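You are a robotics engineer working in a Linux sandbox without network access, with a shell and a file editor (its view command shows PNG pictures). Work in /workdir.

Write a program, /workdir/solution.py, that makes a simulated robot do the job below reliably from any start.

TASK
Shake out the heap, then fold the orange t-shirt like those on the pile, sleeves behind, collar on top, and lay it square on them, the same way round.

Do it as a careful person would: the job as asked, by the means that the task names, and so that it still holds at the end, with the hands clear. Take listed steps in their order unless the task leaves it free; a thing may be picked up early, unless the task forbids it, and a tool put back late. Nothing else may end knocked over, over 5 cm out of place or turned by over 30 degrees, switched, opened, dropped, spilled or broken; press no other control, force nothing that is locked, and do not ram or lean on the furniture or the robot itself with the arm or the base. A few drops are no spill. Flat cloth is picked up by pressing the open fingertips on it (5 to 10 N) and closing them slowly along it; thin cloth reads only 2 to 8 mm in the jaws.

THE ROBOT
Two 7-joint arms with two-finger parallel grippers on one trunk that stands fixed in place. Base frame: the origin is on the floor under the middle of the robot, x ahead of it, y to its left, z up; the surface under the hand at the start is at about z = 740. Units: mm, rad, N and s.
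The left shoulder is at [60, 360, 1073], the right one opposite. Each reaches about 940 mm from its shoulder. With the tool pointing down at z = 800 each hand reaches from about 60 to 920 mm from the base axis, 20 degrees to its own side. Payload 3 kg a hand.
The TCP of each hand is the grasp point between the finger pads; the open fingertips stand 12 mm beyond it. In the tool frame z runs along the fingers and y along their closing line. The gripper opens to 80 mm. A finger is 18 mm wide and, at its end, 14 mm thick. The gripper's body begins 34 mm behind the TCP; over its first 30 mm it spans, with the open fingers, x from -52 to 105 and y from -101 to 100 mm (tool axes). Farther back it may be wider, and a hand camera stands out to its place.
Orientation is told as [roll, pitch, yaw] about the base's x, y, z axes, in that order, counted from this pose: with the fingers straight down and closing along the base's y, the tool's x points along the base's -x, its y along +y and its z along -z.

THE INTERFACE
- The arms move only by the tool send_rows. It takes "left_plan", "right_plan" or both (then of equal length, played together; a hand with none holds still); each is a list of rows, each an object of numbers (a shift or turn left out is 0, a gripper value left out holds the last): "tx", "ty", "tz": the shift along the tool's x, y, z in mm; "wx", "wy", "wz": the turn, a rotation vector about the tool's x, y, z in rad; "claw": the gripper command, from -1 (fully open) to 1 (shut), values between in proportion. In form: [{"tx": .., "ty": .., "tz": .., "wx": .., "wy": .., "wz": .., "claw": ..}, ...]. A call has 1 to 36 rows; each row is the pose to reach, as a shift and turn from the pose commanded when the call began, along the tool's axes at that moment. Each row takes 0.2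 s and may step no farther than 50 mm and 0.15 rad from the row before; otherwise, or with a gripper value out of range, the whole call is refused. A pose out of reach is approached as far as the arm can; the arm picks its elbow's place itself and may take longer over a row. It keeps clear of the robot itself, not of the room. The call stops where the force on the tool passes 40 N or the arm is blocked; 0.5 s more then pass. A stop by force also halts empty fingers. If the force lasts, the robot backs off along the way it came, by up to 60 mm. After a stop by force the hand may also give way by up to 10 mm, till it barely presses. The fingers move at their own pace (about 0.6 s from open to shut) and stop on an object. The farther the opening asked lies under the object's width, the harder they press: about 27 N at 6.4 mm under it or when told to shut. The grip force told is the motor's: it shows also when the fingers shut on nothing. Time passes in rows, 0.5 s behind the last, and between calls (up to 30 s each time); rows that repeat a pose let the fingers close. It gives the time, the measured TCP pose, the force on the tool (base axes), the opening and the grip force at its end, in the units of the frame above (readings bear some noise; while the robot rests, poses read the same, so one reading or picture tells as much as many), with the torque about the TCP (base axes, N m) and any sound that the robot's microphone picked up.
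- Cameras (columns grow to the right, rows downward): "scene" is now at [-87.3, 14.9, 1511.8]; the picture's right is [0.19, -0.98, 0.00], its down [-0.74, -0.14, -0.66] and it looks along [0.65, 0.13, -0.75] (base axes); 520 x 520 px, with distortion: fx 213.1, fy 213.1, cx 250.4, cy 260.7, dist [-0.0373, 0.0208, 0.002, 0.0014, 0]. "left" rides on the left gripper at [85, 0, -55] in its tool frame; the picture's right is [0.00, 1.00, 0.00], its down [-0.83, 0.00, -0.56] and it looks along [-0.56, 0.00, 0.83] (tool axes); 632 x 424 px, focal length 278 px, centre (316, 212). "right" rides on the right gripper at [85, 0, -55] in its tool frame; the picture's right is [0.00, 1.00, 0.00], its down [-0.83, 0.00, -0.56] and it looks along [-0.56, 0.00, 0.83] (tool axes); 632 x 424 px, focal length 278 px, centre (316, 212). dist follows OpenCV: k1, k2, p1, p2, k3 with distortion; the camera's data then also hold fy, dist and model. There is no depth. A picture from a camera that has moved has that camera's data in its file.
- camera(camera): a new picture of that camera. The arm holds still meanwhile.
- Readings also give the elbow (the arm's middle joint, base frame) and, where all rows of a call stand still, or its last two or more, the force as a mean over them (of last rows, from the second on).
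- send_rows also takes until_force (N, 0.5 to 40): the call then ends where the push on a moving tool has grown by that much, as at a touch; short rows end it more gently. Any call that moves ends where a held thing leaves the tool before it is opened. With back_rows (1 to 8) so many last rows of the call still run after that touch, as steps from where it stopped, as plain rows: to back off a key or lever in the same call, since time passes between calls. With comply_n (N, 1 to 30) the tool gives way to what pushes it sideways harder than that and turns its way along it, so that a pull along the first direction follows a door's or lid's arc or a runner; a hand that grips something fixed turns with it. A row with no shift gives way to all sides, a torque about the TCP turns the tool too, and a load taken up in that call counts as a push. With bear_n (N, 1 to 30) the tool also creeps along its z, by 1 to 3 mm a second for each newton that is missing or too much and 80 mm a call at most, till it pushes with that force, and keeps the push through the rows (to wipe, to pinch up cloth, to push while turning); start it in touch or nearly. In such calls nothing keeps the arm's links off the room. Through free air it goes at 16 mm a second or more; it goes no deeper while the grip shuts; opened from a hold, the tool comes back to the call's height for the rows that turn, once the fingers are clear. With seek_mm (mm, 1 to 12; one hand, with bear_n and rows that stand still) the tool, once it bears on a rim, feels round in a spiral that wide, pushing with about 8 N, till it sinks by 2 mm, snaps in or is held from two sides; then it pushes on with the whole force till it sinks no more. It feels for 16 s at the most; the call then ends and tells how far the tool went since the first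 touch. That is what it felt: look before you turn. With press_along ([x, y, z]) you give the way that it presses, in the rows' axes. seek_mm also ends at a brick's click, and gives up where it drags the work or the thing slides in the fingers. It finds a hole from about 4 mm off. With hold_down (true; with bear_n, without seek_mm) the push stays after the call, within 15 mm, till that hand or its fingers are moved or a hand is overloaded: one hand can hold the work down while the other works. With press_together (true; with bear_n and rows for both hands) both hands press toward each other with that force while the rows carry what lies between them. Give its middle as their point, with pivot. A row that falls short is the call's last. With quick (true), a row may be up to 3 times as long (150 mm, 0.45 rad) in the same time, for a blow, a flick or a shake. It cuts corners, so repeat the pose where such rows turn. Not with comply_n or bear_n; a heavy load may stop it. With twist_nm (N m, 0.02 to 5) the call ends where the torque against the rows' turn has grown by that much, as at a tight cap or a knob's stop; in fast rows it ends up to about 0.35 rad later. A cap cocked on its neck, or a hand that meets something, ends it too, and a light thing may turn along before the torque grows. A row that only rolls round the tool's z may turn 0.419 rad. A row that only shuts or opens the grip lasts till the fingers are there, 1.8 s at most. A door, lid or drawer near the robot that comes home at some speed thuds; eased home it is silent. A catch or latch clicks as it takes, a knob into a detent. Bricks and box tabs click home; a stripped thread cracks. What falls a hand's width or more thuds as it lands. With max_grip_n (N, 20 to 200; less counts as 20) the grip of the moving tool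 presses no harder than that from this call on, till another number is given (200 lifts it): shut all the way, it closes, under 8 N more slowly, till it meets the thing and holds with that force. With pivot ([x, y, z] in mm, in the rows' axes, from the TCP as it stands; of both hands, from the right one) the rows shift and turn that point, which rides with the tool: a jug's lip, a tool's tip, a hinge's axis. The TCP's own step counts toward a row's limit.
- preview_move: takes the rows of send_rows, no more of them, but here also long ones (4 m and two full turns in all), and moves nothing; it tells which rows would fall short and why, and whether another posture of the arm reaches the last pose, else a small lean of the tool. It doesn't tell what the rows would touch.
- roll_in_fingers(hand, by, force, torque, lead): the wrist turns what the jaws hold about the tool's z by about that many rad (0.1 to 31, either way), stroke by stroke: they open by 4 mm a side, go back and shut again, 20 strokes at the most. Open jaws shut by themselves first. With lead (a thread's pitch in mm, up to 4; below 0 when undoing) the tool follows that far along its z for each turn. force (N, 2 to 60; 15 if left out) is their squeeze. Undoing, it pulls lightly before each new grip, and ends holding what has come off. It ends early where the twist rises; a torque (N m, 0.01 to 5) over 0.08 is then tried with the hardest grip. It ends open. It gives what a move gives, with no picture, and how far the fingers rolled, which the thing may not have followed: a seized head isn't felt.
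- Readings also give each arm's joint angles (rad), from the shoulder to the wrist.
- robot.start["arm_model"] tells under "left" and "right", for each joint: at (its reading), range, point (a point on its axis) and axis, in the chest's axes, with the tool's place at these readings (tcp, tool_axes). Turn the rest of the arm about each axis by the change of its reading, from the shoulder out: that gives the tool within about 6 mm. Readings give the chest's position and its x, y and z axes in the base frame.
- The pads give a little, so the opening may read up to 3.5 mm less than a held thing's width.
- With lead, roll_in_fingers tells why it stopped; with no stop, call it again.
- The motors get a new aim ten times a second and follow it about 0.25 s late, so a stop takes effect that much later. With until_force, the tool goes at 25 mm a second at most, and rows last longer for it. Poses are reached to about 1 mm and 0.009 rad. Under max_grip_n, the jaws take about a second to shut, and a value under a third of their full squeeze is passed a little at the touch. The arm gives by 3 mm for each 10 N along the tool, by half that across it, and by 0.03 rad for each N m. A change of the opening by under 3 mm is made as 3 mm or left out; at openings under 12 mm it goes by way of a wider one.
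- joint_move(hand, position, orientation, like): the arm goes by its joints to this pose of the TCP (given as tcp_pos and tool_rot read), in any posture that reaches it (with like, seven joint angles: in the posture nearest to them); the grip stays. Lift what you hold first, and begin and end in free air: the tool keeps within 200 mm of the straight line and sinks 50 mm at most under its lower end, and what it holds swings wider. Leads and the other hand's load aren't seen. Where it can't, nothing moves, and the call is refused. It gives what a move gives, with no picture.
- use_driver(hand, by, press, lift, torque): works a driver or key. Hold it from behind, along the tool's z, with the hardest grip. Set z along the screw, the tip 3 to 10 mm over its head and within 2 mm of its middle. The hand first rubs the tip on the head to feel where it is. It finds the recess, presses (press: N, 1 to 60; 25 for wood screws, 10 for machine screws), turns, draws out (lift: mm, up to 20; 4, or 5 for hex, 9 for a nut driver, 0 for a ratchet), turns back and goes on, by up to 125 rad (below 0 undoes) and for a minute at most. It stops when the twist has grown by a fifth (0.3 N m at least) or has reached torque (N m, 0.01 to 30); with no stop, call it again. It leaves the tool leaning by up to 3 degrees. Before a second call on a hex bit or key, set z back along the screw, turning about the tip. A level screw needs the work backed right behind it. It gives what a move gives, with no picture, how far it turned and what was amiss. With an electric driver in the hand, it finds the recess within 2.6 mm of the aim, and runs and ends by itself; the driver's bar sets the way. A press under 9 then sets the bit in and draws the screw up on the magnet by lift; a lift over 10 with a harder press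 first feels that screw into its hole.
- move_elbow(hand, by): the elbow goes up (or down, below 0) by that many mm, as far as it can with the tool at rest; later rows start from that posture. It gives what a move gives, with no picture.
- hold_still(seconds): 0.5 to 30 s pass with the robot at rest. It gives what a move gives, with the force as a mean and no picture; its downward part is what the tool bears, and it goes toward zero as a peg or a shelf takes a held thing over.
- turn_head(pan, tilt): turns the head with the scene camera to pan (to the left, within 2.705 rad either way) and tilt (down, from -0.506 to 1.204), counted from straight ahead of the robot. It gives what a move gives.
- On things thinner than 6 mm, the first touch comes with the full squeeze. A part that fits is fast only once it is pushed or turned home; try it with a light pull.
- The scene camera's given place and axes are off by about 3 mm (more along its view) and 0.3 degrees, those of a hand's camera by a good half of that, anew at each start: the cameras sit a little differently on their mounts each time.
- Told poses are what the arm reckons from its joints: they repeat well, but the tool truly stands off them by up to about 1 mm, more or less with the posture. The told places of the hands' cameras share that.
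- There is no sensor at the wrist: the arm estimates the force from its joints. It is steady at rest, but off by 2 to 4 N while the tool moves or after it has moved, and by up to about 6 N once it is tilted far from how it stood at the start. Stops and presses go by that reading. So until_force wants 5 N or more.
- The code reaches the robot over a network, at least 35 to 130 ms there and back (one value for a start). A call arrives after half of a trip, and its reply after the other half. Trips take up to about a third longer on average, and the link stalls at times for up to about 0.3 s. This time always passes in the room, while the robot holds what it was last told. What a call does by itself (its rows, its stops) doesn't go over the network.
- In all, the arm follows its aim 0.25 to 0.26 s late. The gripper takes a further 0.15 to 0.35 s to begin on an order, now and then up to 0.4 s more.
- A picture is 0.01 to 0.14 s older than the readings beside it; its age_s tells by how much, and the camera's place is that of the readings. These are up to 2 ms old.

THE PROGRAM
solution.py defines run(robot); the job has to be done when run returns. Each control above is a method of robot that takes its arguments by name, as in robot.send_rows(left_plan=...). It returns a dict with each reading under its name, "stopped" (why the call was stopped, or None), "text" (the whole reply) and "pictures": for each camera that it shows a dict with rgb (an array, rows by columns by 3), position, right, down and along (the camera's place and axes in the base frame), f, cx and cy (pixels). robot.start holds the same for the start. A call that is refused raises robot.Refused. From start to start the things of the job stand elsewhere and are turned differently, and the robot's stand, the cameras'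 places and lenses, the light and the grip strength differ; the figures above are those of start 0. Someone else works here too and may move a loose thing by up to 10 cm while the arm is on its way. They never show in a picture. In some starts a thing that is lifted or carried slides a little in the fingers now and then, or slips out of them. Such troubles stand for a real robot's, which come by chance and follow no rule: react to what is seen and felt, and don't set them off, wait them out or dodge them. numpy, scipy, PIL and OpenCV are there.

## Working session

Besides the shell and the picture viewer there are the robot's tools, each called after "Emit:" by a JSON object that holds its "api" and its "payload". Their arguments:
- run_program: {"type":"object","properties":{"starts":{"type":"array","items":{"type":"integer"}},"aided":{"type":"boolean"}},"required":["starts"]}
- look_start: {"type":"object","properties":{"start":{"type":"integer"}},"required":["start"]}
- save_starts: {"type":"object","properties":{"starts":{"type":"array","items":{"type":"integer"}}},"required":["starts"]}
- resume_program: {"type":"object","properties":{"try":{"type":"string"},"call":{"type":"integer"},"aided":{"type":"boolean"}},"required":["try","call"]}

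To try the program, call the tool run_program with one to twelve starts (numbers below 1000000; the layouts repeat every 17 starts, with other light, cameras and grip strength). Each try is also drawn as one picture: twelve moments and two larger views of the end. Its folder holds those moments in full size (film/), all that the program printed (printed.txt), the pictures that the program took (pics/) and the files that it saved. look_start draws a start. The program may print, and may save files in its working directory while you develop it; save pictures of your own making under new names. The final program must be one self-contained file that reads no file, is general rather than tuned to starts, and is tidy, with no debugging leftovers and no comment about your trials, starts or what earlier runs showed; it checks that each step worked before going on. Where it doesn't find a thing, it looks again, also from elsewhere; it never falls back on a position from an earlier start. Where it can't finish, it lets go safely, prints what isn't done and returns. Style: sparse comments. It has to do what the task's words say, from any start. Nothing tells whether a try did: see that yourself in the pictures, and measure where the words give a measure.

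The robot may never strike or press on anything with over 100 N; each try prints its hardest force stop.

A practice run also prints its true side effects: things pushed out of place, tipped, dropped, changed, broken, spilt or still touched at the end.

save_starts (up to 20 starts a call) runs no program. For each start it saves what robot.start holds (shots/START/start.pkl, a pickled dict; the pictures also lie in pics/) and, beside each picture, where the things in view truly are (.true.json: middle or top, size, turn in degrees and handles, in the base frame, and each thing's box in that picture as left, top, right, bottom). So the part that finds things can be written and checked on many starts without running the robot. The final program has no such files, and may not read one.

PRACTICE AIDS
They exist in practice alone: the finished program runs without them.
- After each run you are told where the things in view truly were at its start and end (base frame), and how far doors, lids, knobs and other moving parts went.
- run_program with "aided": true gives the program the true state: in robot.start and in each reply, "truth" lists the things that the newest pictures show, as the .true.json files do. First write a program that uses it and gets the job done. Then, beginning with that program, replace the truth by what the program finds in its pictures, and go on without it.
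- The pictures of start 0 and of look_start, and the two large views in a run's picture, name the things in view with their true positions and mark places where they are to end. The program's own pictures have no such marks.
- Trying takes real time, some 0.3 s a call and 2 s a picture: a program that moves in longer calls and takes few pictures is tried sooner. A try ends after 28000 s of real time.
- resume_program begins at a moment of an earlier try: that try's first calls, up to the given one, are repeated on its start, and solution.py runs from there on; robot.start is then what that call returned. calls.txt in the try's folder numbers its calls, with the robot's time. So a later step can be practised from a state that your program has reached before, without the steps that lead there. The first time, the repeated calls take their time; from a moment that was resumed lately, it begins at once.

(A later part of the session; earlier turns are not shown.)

View /workdir/v/m.png

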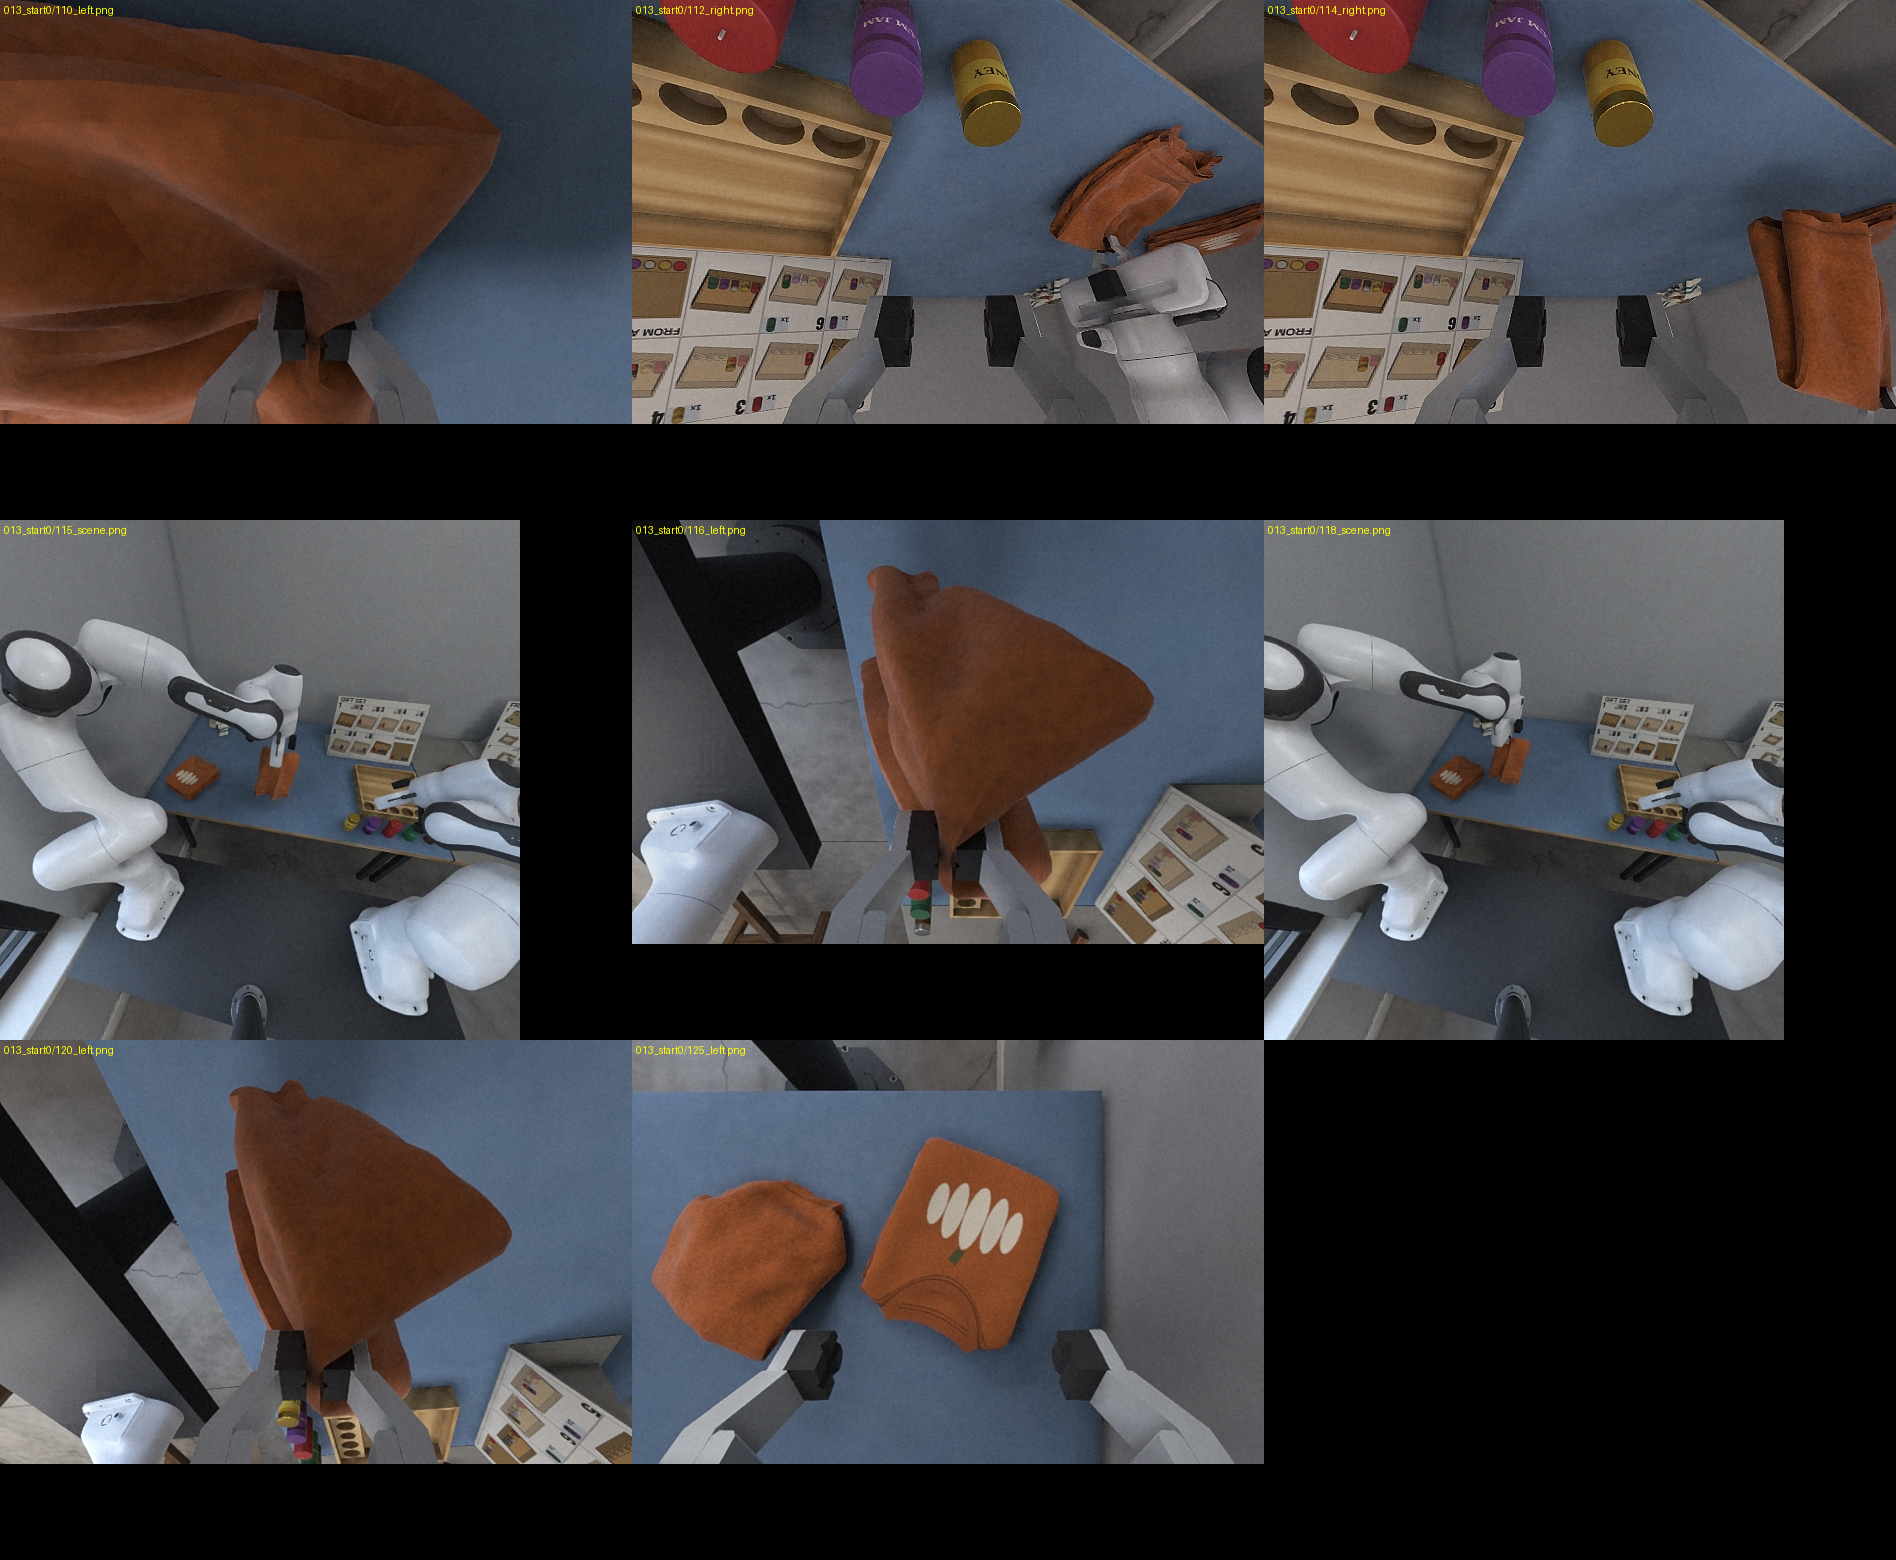

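```bash
cd /workdir; ls; ls dev runs; cat dev/base.py; echo ------; cat dev/dbg.py; echo ------; cat dev/tv.py; echo -----; cat dev/e9.py
```

```text
dev
pics
runs
shots
solution.py
start0
v
dev:
base.py
dbg.py
e1.py
e2.py
e3.py
e4.py
e5.py
e6.py
e7.py
e8.py
e9.py
mont.py
tv.py

runs:
002_start1
003_start0
004_start0
004_start11
004_start3
005_start0
006_start0
007_start0
008_start0
009_start0
010_start0
011_start0
012_start0
013_start0
import math
import time

import cv2
import numpy as np
from scipy import ndimage, optimize
from scipy.spatial.transform import Rotation as Rot

HANDS = ("left", "right")
DOWN = np.diag([-1.0, 1.0, -1.0])
OPEN, SHUT = -1.0, 1.0


def orient(yaw=0.0, pitch=0.0, roll=0.0):
    return Rot.from_euler("xyz", [roll, pitch, yaw]).as_matrix() @ DOWN


def claw(width):
    return float(np.clip(1 - width / 40.0, -1, 1))


class Arms:
    def __init__(self, robot):
        self.robot = robot
        self.last = dict(robot.start)

    def note(self, reply):
        self.last.update(reply)
        return reply

    def pos(self, h):
        return np.array(self.last[h + "_tcp_pos"], float)

    def rot(self, h):
        r, p, y = self.last[h + "_tool_rot"]
        return orient(y, p, r)

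    def rows(self, h, poses):
        p0, r0 = self.pos(h), self.rot(h)
        out = []
        for p, r, c in poses:
            t = r0.T @ (np.asarray(p, float) - p0)
            w = Rot.from_matrix(r0.T @ r).as_rotvec()
            row = dict(zip(("tx", "ty", "tz", "wx", "wy", "wz"), map(float, (*t, *w))))
            if c is not None:
                row["claw"] = float(c)
            out.append(row)
        return out

    def play(self, tracks, **kw):
        n = len(next(iter(tracks.values())))
        for i in range(0, n, 36):
            plans = {h + "_plan": self.rows(h, t[i:i + 36]) for h, t in tracks.items()}
            reply = self.note(self.robot.send_rows(**plans, **kw))
            if "short" in reply["text"]:
                print([t for t in reply["text"].split("\n") if "short" in t])
            if reply["stopped"]:
                print("stopped:", reply["stopped"])
                break
        return reply

    def path(self, ways, step=44.0, turn=0.13):
        """ways: hand -> list of (position, rotation, claw); None keeps the last."""
        cur = {h: (self.pos(h), self.rot(h)) for h in ways}
        tracks = {h: [] for h in ways}
        for k in range(len(next(iter(ways.values())))):
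            goal, n = {}, 1
            for h, w in ways.items():
                p, r, c = (tuple(w[k]) + (None, None))[:3]
                p = cur[h][0] if p is None else np.asarray(p, float)
                r = cur[h][1] if r is None else r
                v = Rot.from_matrix(cur[h][1].T @ r).as_rotvec()
                goal[h] = p, r, c, v
                n = max(n, math.ceil(np.linalg.norm(p - cur[h][0]) / step), math.ceil(np.linalg.norm(v) / turn))
            for h, (p, r, c, v) in goal.items():
                p0, r0 = cur[h]
                for i in range(1, n + 1):
                    s = i / n
                    tracks[h].append((p0 + s * (p - p0), r0 @ Rot.from_rotvec(s * v).as_matrix(), c))
                cur[h] = p, r
        return tracks

    def go(self, ways, step=44.0, turn=0.13, **kw):
        return self.play(self.path(ways, step, turn), **kw)

    def look(self, cam):
        return self.note(self.robot.camera(camera=cam))["pictures"][cam]


def project(pic, pts):
    d = np.asarray(pts, float) - pic["position"]
    z = np.maximum(d @ pic["along"], 1e-6)
    x, y = d @ pic["right"] / z, d @ pic["down"] / z
    if pic.get("dist") is not None:
        k1, k2, p1, p2, k3 = pic["dist"]
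        r2 = np.minimum(x * x + y * y, 6.0)
        g = 1 + r2 * (k1 + r2 * (k2 + r2 * k3))
        x, y = (x * g + 2 * p1 * x * y + p2 * (r2 + 2 * x * x), y * g + p1 * (r2 + 2 * y * y) + 2 * p2 * x * y)
    return np.stack([pic["cx"] + pic["f"] * x, pic["cy"] + pic.get("fy", pic["f"]) * y], -1)
------

T0 = time.time()
def shirt_truth(r):
    tr = r.get('truth')
    if isinstance(tr, dict): tr = tr.get('things')
    for t in tr or []:
        if t['name'] == 'orange t-shirt': return t
def rep(a, s):
    r = a.last
    print(f"[{s}] real {time.time()-T0:.0f} clock {r['clock']}", *(f"{h[0]}: {r[h+'_tcp_pos']} w{r[h+'_width']} g{r[h+'_grip_force']} Fz{r[h+'_ft_force'][2]} E{[round(v) for v in r[h+'_elbow']]}" for h in HANDS), flush=True)
def see(a, cam):
    p = a.look(cam); t = shirt_truth(a.last)
    if t: print('   truth', cam, t['own_corners'], 'neck', t['neck'], 'open', t['lies_open'], 'top', t['top_z'])
    return p

def P(x,y,z): return np.array([x,y,z],float)
def Z(p,z): return np.array([p[0],p[1],z],float)
def pinch(a, spec, width=35, force=7, z0=760, hover=830):
    w=claw(width)
    a.go({h:[(Z(p,max(hover,a.pos(h)[2]-1000)),R,w),(Z(p,z0),)] for h,(p,R) in spec.items()})
    a.play({h:[(a.pos(h),a.rot(h),w)]*4 for h in spec},bear_n=force); rep(a,'bear')
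    a.play({h:[(a.pos(h),a.rot(h),c_) for c_ in list(np.linspace(w,1,5))] for h in spec},bear_n=force); rep(a,'shut')
def topview(a,x=640,y=60,h='left',z=1080,pitch=0.4):
    a.go({h:[(P(x,y,z),orient(0,pitch),OPEN)]}); return see(a,h)
def arc(p,q,hgt,zend,n=6,z0=754,R0=None,R1=None):
    out=[]
    for s in np.linspace(0,1,n+1)[1:]:
        t=(1-math.cos(math.pi*s))/2*0.5+0.5*s
        R=None if R1 is None else R0@Rot.from_rotvec(s*Rot.from_matrix(R0.T@R1).as_rotvec()).as_matrix()
        out.append((Z(np.array(p)+t*(np.array(q)-np.array(p)), z0+(zend-z0)*s+hgt*math.sin(math.pi*s)),R))
    return out
def pinch2(a, spec, force=7, z0=761, hover=810, n=6):
    # spec: hand -> (inner finger's point, outward unit vector, width, R)
    c={h:np.array(p,float)+np.array(u,float)*w/2 for h,(p,u,w,R) in spec.items()}
    a.go({h:[(Z(c[h],hover),s[3],claw(s[2])),(Z(c[h],z0),)] for h,s in spec.items()})
    a.play({h:[(a.pos(h),a.rot(h),claw(s[2]))]*3 for h,s in spec.items()},bear_n=force); rep(a,'bear')
    a.play({h:[(a.pos(h)-Z(np.array(u,float)*(w/2-1)*s,0),a.rot(h),claw(w*(1-s))) for s in np.linspace(0,1,n+1)[1:]] for h,(p,u,w,R) in spec.items()},bear_n=force); rep(a,'shut')

def elbows(a):
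    for h in HANDS:
        r=a.note(a.robot.move_elbow(hand=h,by=200))
    rep(a,'elbows')
------
import sys, json, numpy as np, cv2
sys.path.insert(0,'/workdir/dev')
from base import project
def load(f):
    p=json.load(open(f[:-4]+'.json'))
    p={k:(np.array(v,float) if isinstance(v,list) else v) for k,v in p.items()}
    p['rgb']=cv2.imread(f)[:,:,::-1].copy(); return p
def top(f,z=743,x0=300,x1=1000,y0=-300,y1=500,s=1.0,grid=True):
    p=load(f)
    X,Y=np.meshgrid(np.arange(x1,x0,-1/s),np.arange(y1,y0,-1/s),indexing='ij')
    uv=project(p,np.stack([X,Y,np.full_like(X,z)],-1)).astype(np.float32)
    im=cv2.remap(p['rgb'],uv[...,0],uv[...,1],cv2.INTER_CUBIC)
    im=np.ascontiguousarray(np.clip(im*(140/np.percentile(p['rgb'],75)),0,255).astype(np.uint8))
    if grid:
        for x in range(int(np.ceil(x0/100))*100,int(x1),100):
            for y in range(int(np.ceil(y0/100))*100,int(y1),100):
                cv2.drawMarker(im,(int((y1-y)*s),int((x1-x)*s)),(255,255,0),cv2.MARKER_CROSS,5)
            cv2.putText(im,str(x),(2,int((x1-x)*s)),0,0.35,(255,255,0))
        for y in range(int(np.ceil(y0/100))*100,int(y1),100): cv2.putText(im,str(y),(int((y1-y)*s),im.shape[0]-3),0,0.35,(255,255,0))
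    cv2.putText(im,'/'.join(f.split('/')[-3:]).replace('pics/',''),(30,12),0,0.4,(255,255,255))
    return im
def sheet(ims,cols,out):
    h=max(i.shape[0] for i in ims); w=max(i.shape[1] for i in ims)
    W=np.zeros((((len(ims)+cols-1)//cols)*h,cols*w,3),np.uint8)
    for k,i in enumerate(ims): W[(k//cols)*h:(k//cols)*h+i.shape[0],(k%cols)*w:(k%cols)*w+i.shape[1]]=i
    cv2.imwrite(out,W[:,:,::-1])
if __name__=='__main__':
    out,cols,s,box=sys.argv[1],int(sys.argv[2]),float(sys.argv[3]),[float(v) for v in sys.argv[4].split(',')]
    sheet([top(f,box[4] if len(box)>4 else 743,*box[:4],s=s) for f in sys.argv[5:]],cols,out)
-----

def run(robot):
    a = Arms(robot); rep(a,'start')
    RL = orient(-math.pi/2)
    a.go({'left':[(P(580,27,900),RL)],'right':[(P(350,-330,900),orient(1.0,-0.9))]}); rep(a,'pre')
    pinch2(a,{'left':((556,27),(1,0),40,RL)},z0=764,hover=820)
    a.go({'left':[(None,None,SHUT)]}); rep(a,'tight')
    see(a,'left')
    a.go({'left':[(P(545,27,820),)]}); see(a,'right')
    a.go({'left':[(P(500,27,900),),(P(470,27,1020),)]}); rep(a,'up'); see(a,'right'); see(a,'scene'); see(a,'left')
    d=np.array([0.92,-0.39]); c=np.array([546,414]); R=orient(-math.pi/2-0.4)
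    a.go({'left':[(Z(c+d*110,1020),R),(Z(c+d*110,985),R)]}); rep(a,'over'); see(a,'scene')
    a.go({'left':[(Z(c+d*70,930),),(Z(c-d*30,850),),(Z(c-d*85,808),)]},step=30); rep(a,'laid'); see(a,'left')
    a.go({'left':[(None,None,claw(36))]}); rep(a,'open')
    a.go({'left':[(Z(c-d*85,900),),(P(500,380,1000),orient(0,0.3))]})
    topview(a,590,400,z=1000,pitch=0.6)
```

```bash
cd /workdir; for f in dev/e1.py dev/e2.py dev/e3.py dev/e4.py dev/e5.py dev/e6.py dev/e7.py dev/e8.py; do echo "== $f"; cat $f; done; cat shots/0/pics/*scene*.true.json | head -150
```

```text
== dev/e1.py

def run(robot):
    a = Arms(robot)
    t0=time.time()
    def rep(s,r): print(s, round(time.time()-t0,1), r['text'], list(r.keys()), list(r.get('pictures',{}).keys()), flush=True)
    r=a.go({'left':[([534,200,1100],orient(0,0.6))],'right':[([500,-300,1100],orient())]}); rep('go',r)
    r=robot.camera(camera='left'); rep('cam',r)
    r=a.go({'left':[([534,140,950],orient(0,0.6))]}); a.look('left')
    r=a.go({'left':[([534,414,900],orient(0,0.6))]}); a.look('left')
    r=a.go({'left':[([534,140,950],orient(0,0))],'right':[([534,-150,880],orient(1.2,-0.3))]}); rep('go',r); a.look('right')
    r=a.go({'left':[([520,150,815],orient(0,0))]}); rep('go',r); a.look('left')
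    r=a.go({'left':[(None,None,SHUT)]}); rep('go',r)
    r=a.go({'left':[([520,150,1300],None)]}); rep('go',r); a.look('scene'); a.look('right');a.look('left')
== dev/e2.py

def run(robot):
    a = Arms(robot)
    t = shirt_truth(robot.start)
    c = np.array(t['centre']); pr = np.array(t['own_corners'][2]); pl = np.array(t['own_corners'][3])
    RL, RR = orient(-math.pi/2), orient(math.pi/2)
    pr[2]=pl[2]=0
    u=(pl-pr)/np.linalg.norm(pl-pr); n=np.array([u[1],-u[0],0])
    pr=pr+n*12+u*5; pl=pl+u*5
    Z=lambda p,z:np.array([p[0],p[1],z])
    w=claw(45)
    a.go({'left':[(Z(pl,900),RL,w),(Z(pl,760),)],'right':[(Z(pr,900),RR,w),(Z(pr,760),)]}); rep(a,'down')
    see(a,'left'); see(a,'right')
    r=a.play({h:[(a.pos(h),a.rot(h),w)]*4 for h in HANDS},bear_n=7); rep(a,'bear'); print(r['text'][:400])
    r=a.play({h:[(a.pos(h),a.rot(h),c_) for c_ in list(np.linspace(w,1,7))+[1,1]] for h in HANDS},bear_n=7); rep(a,'shut')
    see(a,'left'); see(a,'right')
    a.go({'left':[(Z(pl,850),),([560,300,1250],)],'right':[(Z(pr,850),),([560,-60,1250],)]}); rep(a,'lift')
    see(a,'scene')
    a.go({'left':[([560,330,1250],)],'right':[([560,-90,1250],)]}); rep(a,'stretch')
    see(a,'scene'); see(a,'left')
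== dev/e3.py

def run(robot):
    a = Arms(robot)
    RL, RR = orient(-math.pi/2), orient(math.pi/2)
    def both(x,z,half,y=0): return {'left':([x,y+half,z],RL),'right':([x,y-half,z],RR)}
    def seq(*ps): return {h:[p[h] for p in ps] for h in HANDS}
    r=a.go(seq(both(790,1100,220),both(790,1030,220),both(520,800,220),both(440,770,220))); rep(a,'lay'); print(r['text'][:150])
    a.go({h:[(None,None,claw(40))] for h in HANDS}); rep(a,'open')
    a.go({'left':[([440,240,850],),([640,60,1080],orient(0,0.4),OPEN)],'right':[([440,-230,850],),([450,-400,1100],None,OPEN)]}); rep(a,'up')
    see(a,'left'); see(a,'scene')
== dev/e4.py

def run(robot):
    a = Arms(robot)
    RL, RR = orient(-math.pi/2), orient(math.pi/2)
    def both(x,z,half,y=0): return {'left':([x,y+half,z],RL),'right':([x,y-half,z],RR)}
    def seq(*ps): return {h:[p[h] for p in ps] for h in HANDS}
    pinch(a,{'left':((711,103),RL),'right':((688,-170),RR)},width=35)
    see(a,'left'); see(a,'right')
    a.go(seq(both(690,800,135,-30),both(520,1000,135,0),both(450,1260,137,20))); rep(a,'lift'); see(a,'scene'); see(a,'left')
    ps=[both(450+dx,1260+dz,137,20) for dx,dz in [(40,50),(-40,-50),(40,50),(-40,-50),(0,0),(0,0)]]
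    a.play({h:[(np.array(p[h][0],float),p[h][1],None) for p in ps] for h in HANDS},quick=True); rep(a,'shake'); see(a,'scene')
    r=a.go(seq(both(330,1200,137,20),both(360,1130,137,20),both(720,800,137,20),both(790,765,137,20))); rep(a,'lay')
    a.go({h:[(None,None,claw(40))] for h in HANDS}); rep(a,'open')
    a.go({'left':[([790,170,850],),([640,60,1080],orient(0,0.4),OPEN)],'right':[([790,-140,850],),([450,-400,1100],None,OPEN)]}); rep(a,'up')
    see(a,'left')
== dev/e5.py

def arc(p,q,hgt,zend,n=6,z0=754):
    out=[]
    for s in np.linspace(0,1,n+1)[1:]:
        t=(1-math.cos(math.pi*s))/2*0.5+0.5*s
        out.append((Z(np.array(p)+t*(np.array(q)-np.array(p)), z0+(zend-z0)*s+hgt*math.sin(math.pi*s)),))
    return out
def run(robot):
    a = Arms(robot)
    R0=orient(0)
    a.go({'left':[(P(640,250,1000),R0)]})
    pl,pr=(785,182),(500,-180)
    pinch(a,{'left':(pl,R0),'right':(pr,orient(math.pi))},width=35,hover=860)
    a.go({'left':arc(pl,(785,72),35,768),'right':arc(pr,(500,45),70,770)}); rep(a,'fold')
    see(a,'scene');see(a,'left');see(a,'right')
    a.go({h:[(None,None,claw(30))] for h in HANDS}); rep(a,'open')
    a.go({'left':[([785,72,850],),([600,150,1000],),([610,60,1080],orient(0,0.45),OPEN)],'right':[([500,45,850],),([500,-200,900],),([450,-400,1100],orient(0),OPEN)]}); rep(a,'up')
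    see(a,'left')
== dev/e6.py

def run(robot):
    a = Arms(robot)
    # right hand looks level at the left hand
    RH=orient(math.pi/2,-0.97)
    a.go({'left':[(P(550,200,1000),orient(0))],'right':[(P(550,-100,1080),RH)]}); rep(a,'a'); see(a,'right')
    a.go({'left':[(P(550,200,1000),orient(-math.pi/2))]}); rep(a,'a'); see(a,'right')
    a.go({'left':[(P(550,200,1000),orient(-math.pi/2),SHUT)]}); rep(a,'a'); see(a,'right')
    a.go({'right':[(P(480,150,800),RH,OPEN)],'left':[(P(600,400,1100),orient(0),OPEN)]}) if 0 else None
    a.go({'left':[(P(600,400,1100),orient(0),OPEN)],'right':[(P(500,-250,1100),orient(0))]})
    a.go({'left':[(P(380,480,860),orient(-0.4,-0.3))]}); see(a,'left')
    def pv(name,L,R):
        t0=time.time()
        plans={'left_plan':a.rows('left',[(p,r,None) for p,r in L]),'right_plan':a.rows('right',[(p,r,None) for p,r in R])}
        r=robot.preview_move(**plans); print(name,round(time.time()-t0,1),{k:v for k,v in r.items() if k not in('truth','pictures')})
    a.go({'left':[(P(450,300,1000),orient(0))],'right':[(P(700,-250,1000),orient(0))]})
    for t in (0,-0.35):
        pv('P right %s'%t,[(P(520,-150,900),orient(0,t)),(P(520,-150,755),orient(0,t)),(P(520,-90,800),orient(0,t)),(P(520,-35,765),orient(0,t))],
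           [(P(815,-185,900),orient(0,-0.3)),(P(815,-185,755),orient(0,-0.3)),(P(815,-70,830),orient(0,-0.35)),(P(815,45,770),orient(0.3,-0.4))])
    pv('half',[(P(520,80,900),orient(-math.pi/2)),(P(520,80,755),orient(-math.pi/2)),(P(400,80,900),orient(-math.pi/2)),(P(750,80,770),orient(-math.pi/2))],
           [(P(520,-80,900),orient(math.pi/2)),(P(520,-80,755),orient(math.pi/2)),(P(400,-80,900),orient(math.pi/2)),(P(750,-80,770),orient(math.pi/2))])
== dev/e7.py

def run(robot):
    a = Arms(robot)
    RF=orient(0,-0.15); RN=orient(0,-0.35)
    far,near,sg='left','right',-1
    pf,qf,pn,qn=(785,155),(785,92),(478,178),(478,72)
    a.go({far:[(P(700,-sg*250,1000),RF),(Z(pf,880),RF)],near:[(P(450,sg*150,950),RN),(Z(pn,880),RN)]}); rep(a,'pre')
    pinch2(a,{far:(pf,(0,1),30,RF),near:(pn,(0,1),34,RN)})
    see(a,far); see(a,near)
    a.go({far:arc(pf,qf,25,766),near:arc(pn,qn,48,771)}); rep(a,'fold')
    a.go({h:[(None,None,claw(26))] for h in HANDS}); rep(a,'open')
    a.go({h:[(a.pos(h)+P(0,sg*35,2),),(a.pos(h)+P(0,sg*38,80),)] for h in HANDS})
    a.go({'left':[(P(520,250,950),orient(0))],'right':[(P(520,-250,950),orient(0))]}); rep(a,'apart')
    a.go({'right':[(P(450,-380,1050),orient(0))]})
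    topview(a,610,60,pitch=0.5)
    RL, RR = orient(-math.pi/2), orient(math.pi/2)
    a.go({'left':[(P(750,150,950),RL)],'right':[(P(720,-100,950),RR)]})
    pl,pr=(785,100),(788,-46)
    pinch2(a,{'left':(pl,(1,0),32,RL),'right':(pr,(1,0),32,RR)})
    see(a,'left'); see(a,'right')
    a.go({'left':arc(pl,(412,100),150,772,10),'right':arc(pr,(412,-46),150,772,10)}); rep(a,'fold')
    a.go({h:[(None,None,claw(26))] for h in HANDS}); rep(a,'open')
    a.go({h:[(a.pos(h)+P(-35,0,2),),(a.pos(h)+P(-38,0,80),)] for h in HANDS})
    a.go({'left':[(P(520,250,950),orient(0))],'right':[(P(450,-380,1000),orient(0))]}); rep(a,'apart')
    topview(a,560,40,z=980,pitch=0.6)
== dev/e8.py

def run(robot):
    a = Arms(robot); rep(a,'start')
    elbows(a)
    RL, RR = orient(-math.pi/2,-0.3), orient(math.pi/2,-0.3)
    a.go({'left':[(P(750,150,900),RL)],'right':[(P(720,-100,900),RR)]}); rep(a,'pre')
    pl,pr=(783,84),(785,-44)
    pinch2(a,{'left':(pl,(1,0),32,RL),'right':(pr,(1,0),32,RR)},z0=763)
    see(a,'left'); see(a,'right')
    a.go({'left':arc(pl,(420,92),150,778,10),'right':arc(pr,(420,-44),150,778,10)}); rep(a,'fold')
    a.go({h:[(None,None,claw(26))] for h in HANDS}); rep(a,'open')
    a.go({h:[(a.pos(h)+P(-35,0,0),),(a.pos(h)+P(-38,0,80),)] for h in HANDS}); rep(a,'up')
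    a.go({'left':[(P(520,150,950),orient(0))],'right':[(P(450,-380,1000),orient(0))]}); rep(a,'apart')
    elbows(a)
    topview(a,560,40,z=980,pitch=0.6)
{"time_s": 0.0, "things": [{"name": "orange t-shirt", "centre": [534.0, 140.0, 772.0], "corners": [[620.0, 74.0, 742.0], [489.0, 254.0, 743.0], [449.0, 214.0, 744.0], [552.0, 14.0, 748.0]], "top_z": 851.0, "own_corners": [[456.0, 155.0, 741.0], [528.0, 145.0, 741.0], [558.0, 33.0, 741.0], [499.0, 228.0, 741.0]], "lies_open": 0.21, "neck": [610.0, 98.0, 745.0], "box": [223, 245, 276, 283]}, {"name": "folded orange t-shirt", "centre": [546.0, 414.0, 771.0], "size": [189.0, 229.0, 21.0], "yaw": -113.0, "tilt": 0, "foot_top_z": [761.0, 782.0], "box": [165, 236, 220, 276]}, {"name": "folded orange t-shirt", "centre": [541.0, 412.0, 750.0], "size": [189.0, 229.0, 21.0], "yaw": -116.0, "tilt": 0, "foot_top_z": [738.0, 762.0], "box": [167, 252, 220, 280]}, {"name": "honey jar", "centre": [411.0, -295.0, 777.0], "size": [42.0, 42.0, 74.0], "yaw": 0.0, "tilt": 0, "foot_top_z": [740.0, 814.0], "box": [343, 292, 360, 312]}, {"name": "jam jar", "centre": [411.0, -371.0, 777.0], "size": [42.0, 42.0, 74.0], "yaw": 0.0, "tilt": 0, "foot_top_z": [740.0, 814.0], "box": [362, 296, 381, 315]}, {"name": "gift crate", "centre": [610.0, -485.0, 763.0], "size": [276.0, 276.0, 46.0], "yaw": -90.0, "tilt": 0, "foot_top_z": [740.0, 786.0], "box": [352, 244, 436, 307]}]}
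```

View /workdir/start0/pics/000_scene.png

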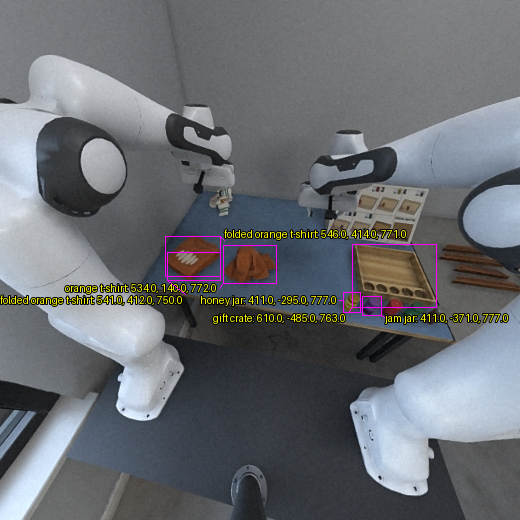

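```bash
cd /workdir; ls runs/013_start0 runs/013_start0/* | head -80; cat runs/013_start0/printed.txt | tail -30; ls v
```

```text
runs/013_start0/calls.txt
runs/013_start0/film.png
runs/013_start0/printed.txt
runs/013_start0/solution.py

runs/013_start0:
calls.txt
film
film.png
pics
printed.txt
solution.py

runs/013_start0/film:
00_110s.png
01_116s.png
02_123s.png
03_123s.png
04_134s.png
05_141s.png
06_149s.png
07_155s.png
08_158s.png
09_158s.png
10_166s.png
11_167s.png

runs/013_start0/pics:
103_left.json
103_left.png
110_left.json
110_left.png
112_right.json
112_right.png
114_right.json
114_right.png
115_scene.json
115_scene.png
116_left.json
116_left.png
118_scene.json
118_scene.png
120_left.json
120_left.png
125_left.json
125_left.png
[start] real 131 clock 143.2 l: [560.6, 39.2, 980.1] w80.0 g0.1 Fz-3.9 E[327, 343, 1260] r: [447.9, -381.3, 999.4] w26.2 g0.0 Fz-1.6 E[15, -437, 1387]
["right hand out of reach, approached as far as the arm can: row 7 (row 7: the arm would meet the robot's body; short by 6.0 mm and 0.052 rad)"]
[pre] real 133 clock 145.2 l: [570.5, 32.8, 937.1] w80.0 g0.1 Fz-1.2 E[323, 355, 1266] r: [399.2, -354.9, 949.5] w26.2 g0.1 Fz-1.2 E[-57, -550, 1312]
[bear] real 149 clock 148.7 l: [576.5, 26.7, 759.4] w40.1 g0.5 Fz7.5 E[364, 375, 1190] r: [399.1, -355.0, 949.6] w26.2 g0.0 Fz-1.4 E[-56, -550, 1312]
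[shut] real 169 clock 150.5 l: [558.5, 25.7, 759.4] w6.3 g6.0 Fz6.6 E[361, 377, 1199] r: [399.1, -355.0, 949.6] w26.2 g0.0 Fz-1.5 E[-56, -550, 1312]
[tight] real 176 clock 151.3 l: [558.6, 25.7, 759.3] w6.3 g5.8 Fz6.7 E[361, 377, 1199] r: [399.2, -355.0, 949.5] w26.2 g0.0 Fz-1.5 E[-56, -550, 1312]
   truth left [[382.0, 84.0, 748.0], [388.0, 4.0, 743.0], [491.0, -13.0, 751.0], [518.0, 66.0, 751.0]] neck [392.0, 22.0, 742.0] open 0.24 top 785.0
   truth right [[378.0, 85.0, 748.0], [384.0, 4.0, 743.0], [488.0, -11.0, 753.0], [514.0, 66.0, 760.0]] neck [388.0, 23.0, 742.0] open 0.22 top 825.0
[up] real 203 clock 154.7 l: [469.6, 26.5, 1019.9] w5.7 g4.1 Fz-1.1 E[237, 429, 1338] r: [399.4, -354.9, 949.5] w26.2 g0.1 Fz-1.9 E[-56, -550, 1311]
   truth right [[458.0, 79.0, 808.0], [433.0, 11.0, 823.0], [466.0, -2.0, 912.0], [478.0, 57.0, 941.0]] neck [435.0, 27.0, 824.0] open 0.11 top 1028.0
   truth scene [[466.0, 72.0, 807.0], [448.0, 12.0, 822.0], [472.0, -3.0, 912.0], [481.0, 56.0, 941.0]] neck [447.0, 27.0, 822.0] open 0.1 top 1028.0
   truth left [[459.0, 75.0, 808.0], [434.0, 10.0, 822.0], [467.0, -3.0, 912.0], [479.0, 57.0, 940.0]] neck [439.0, 28.0, 823.0] open 0.11 top 1028.0
stopped: stopped in row 5 (left hand): the arm was blocked (forearm on something outside); the commanded pose is now the measured one
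[over] real 221 clock 157.5 l: [538.1, 159.2, 1020.0] w5.7 g4.0 Fz-0.7 E[212, 492, 1330] r: [399.2, -355.1, 949.5] w26.2 g0.0 Fz-3.0 E[-57, -550, 1311]
   truth scene [[541.0, 218.0, 805.0], [503.0, 154.0, 821.0], [530.0, 134.0, 906.0], [553.0, 189.0, 936.0]] neck [510.0, 172.0, 824.0] open 0.11 top 1028.0
stopped: stopped in row 3 (left hand): the arm was blocked (forearm on something outside); the commanded pose is now the measured one
[laid] real 232 clock 159.5 l: [544.3, 176.7, 1013.0] w5.7 g4.1 Fz-2.1 E[204, 489, 1336] r: [399.2, -355.0, 949.5] w26.2 g0.0 Fz-2.3 E[-56, -550, 1312]
   truth left [[545.0, 241.0, 797.0], [507.0, 172.0, 814.0], [535.0, 151.0, 898.0], [560.0, 208.0, 926.0]] neck [514.0, 189.0, 817.0] open 0.11 top 1021.0
[open] real 242 clock 160.9 l: [544.2, 176.5, 1013.0] w35.7 g0.2 Fz-1.6 E[204, 489, 1336] r: [399.2, -355.0, 949.5] w26.2 g0.1 Fz-2.3 E[-56, -550, 1311]
stopped: stopped in row 2 (left hand): the arm was blocked (forearm on something outside); the commanded pose is now the measured one
   truth left [[537.0, 249.0, 742.0], [508.0, 173.0, 742.0], [536.0, 141.0, 770.0], [582.0, 204.0, 775.0]] neck [511.0, 185.0, 743.0] open 0.21 top 819.0
a.png
m.png
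scenes0.png
scenes1.png
scenes2.png
```

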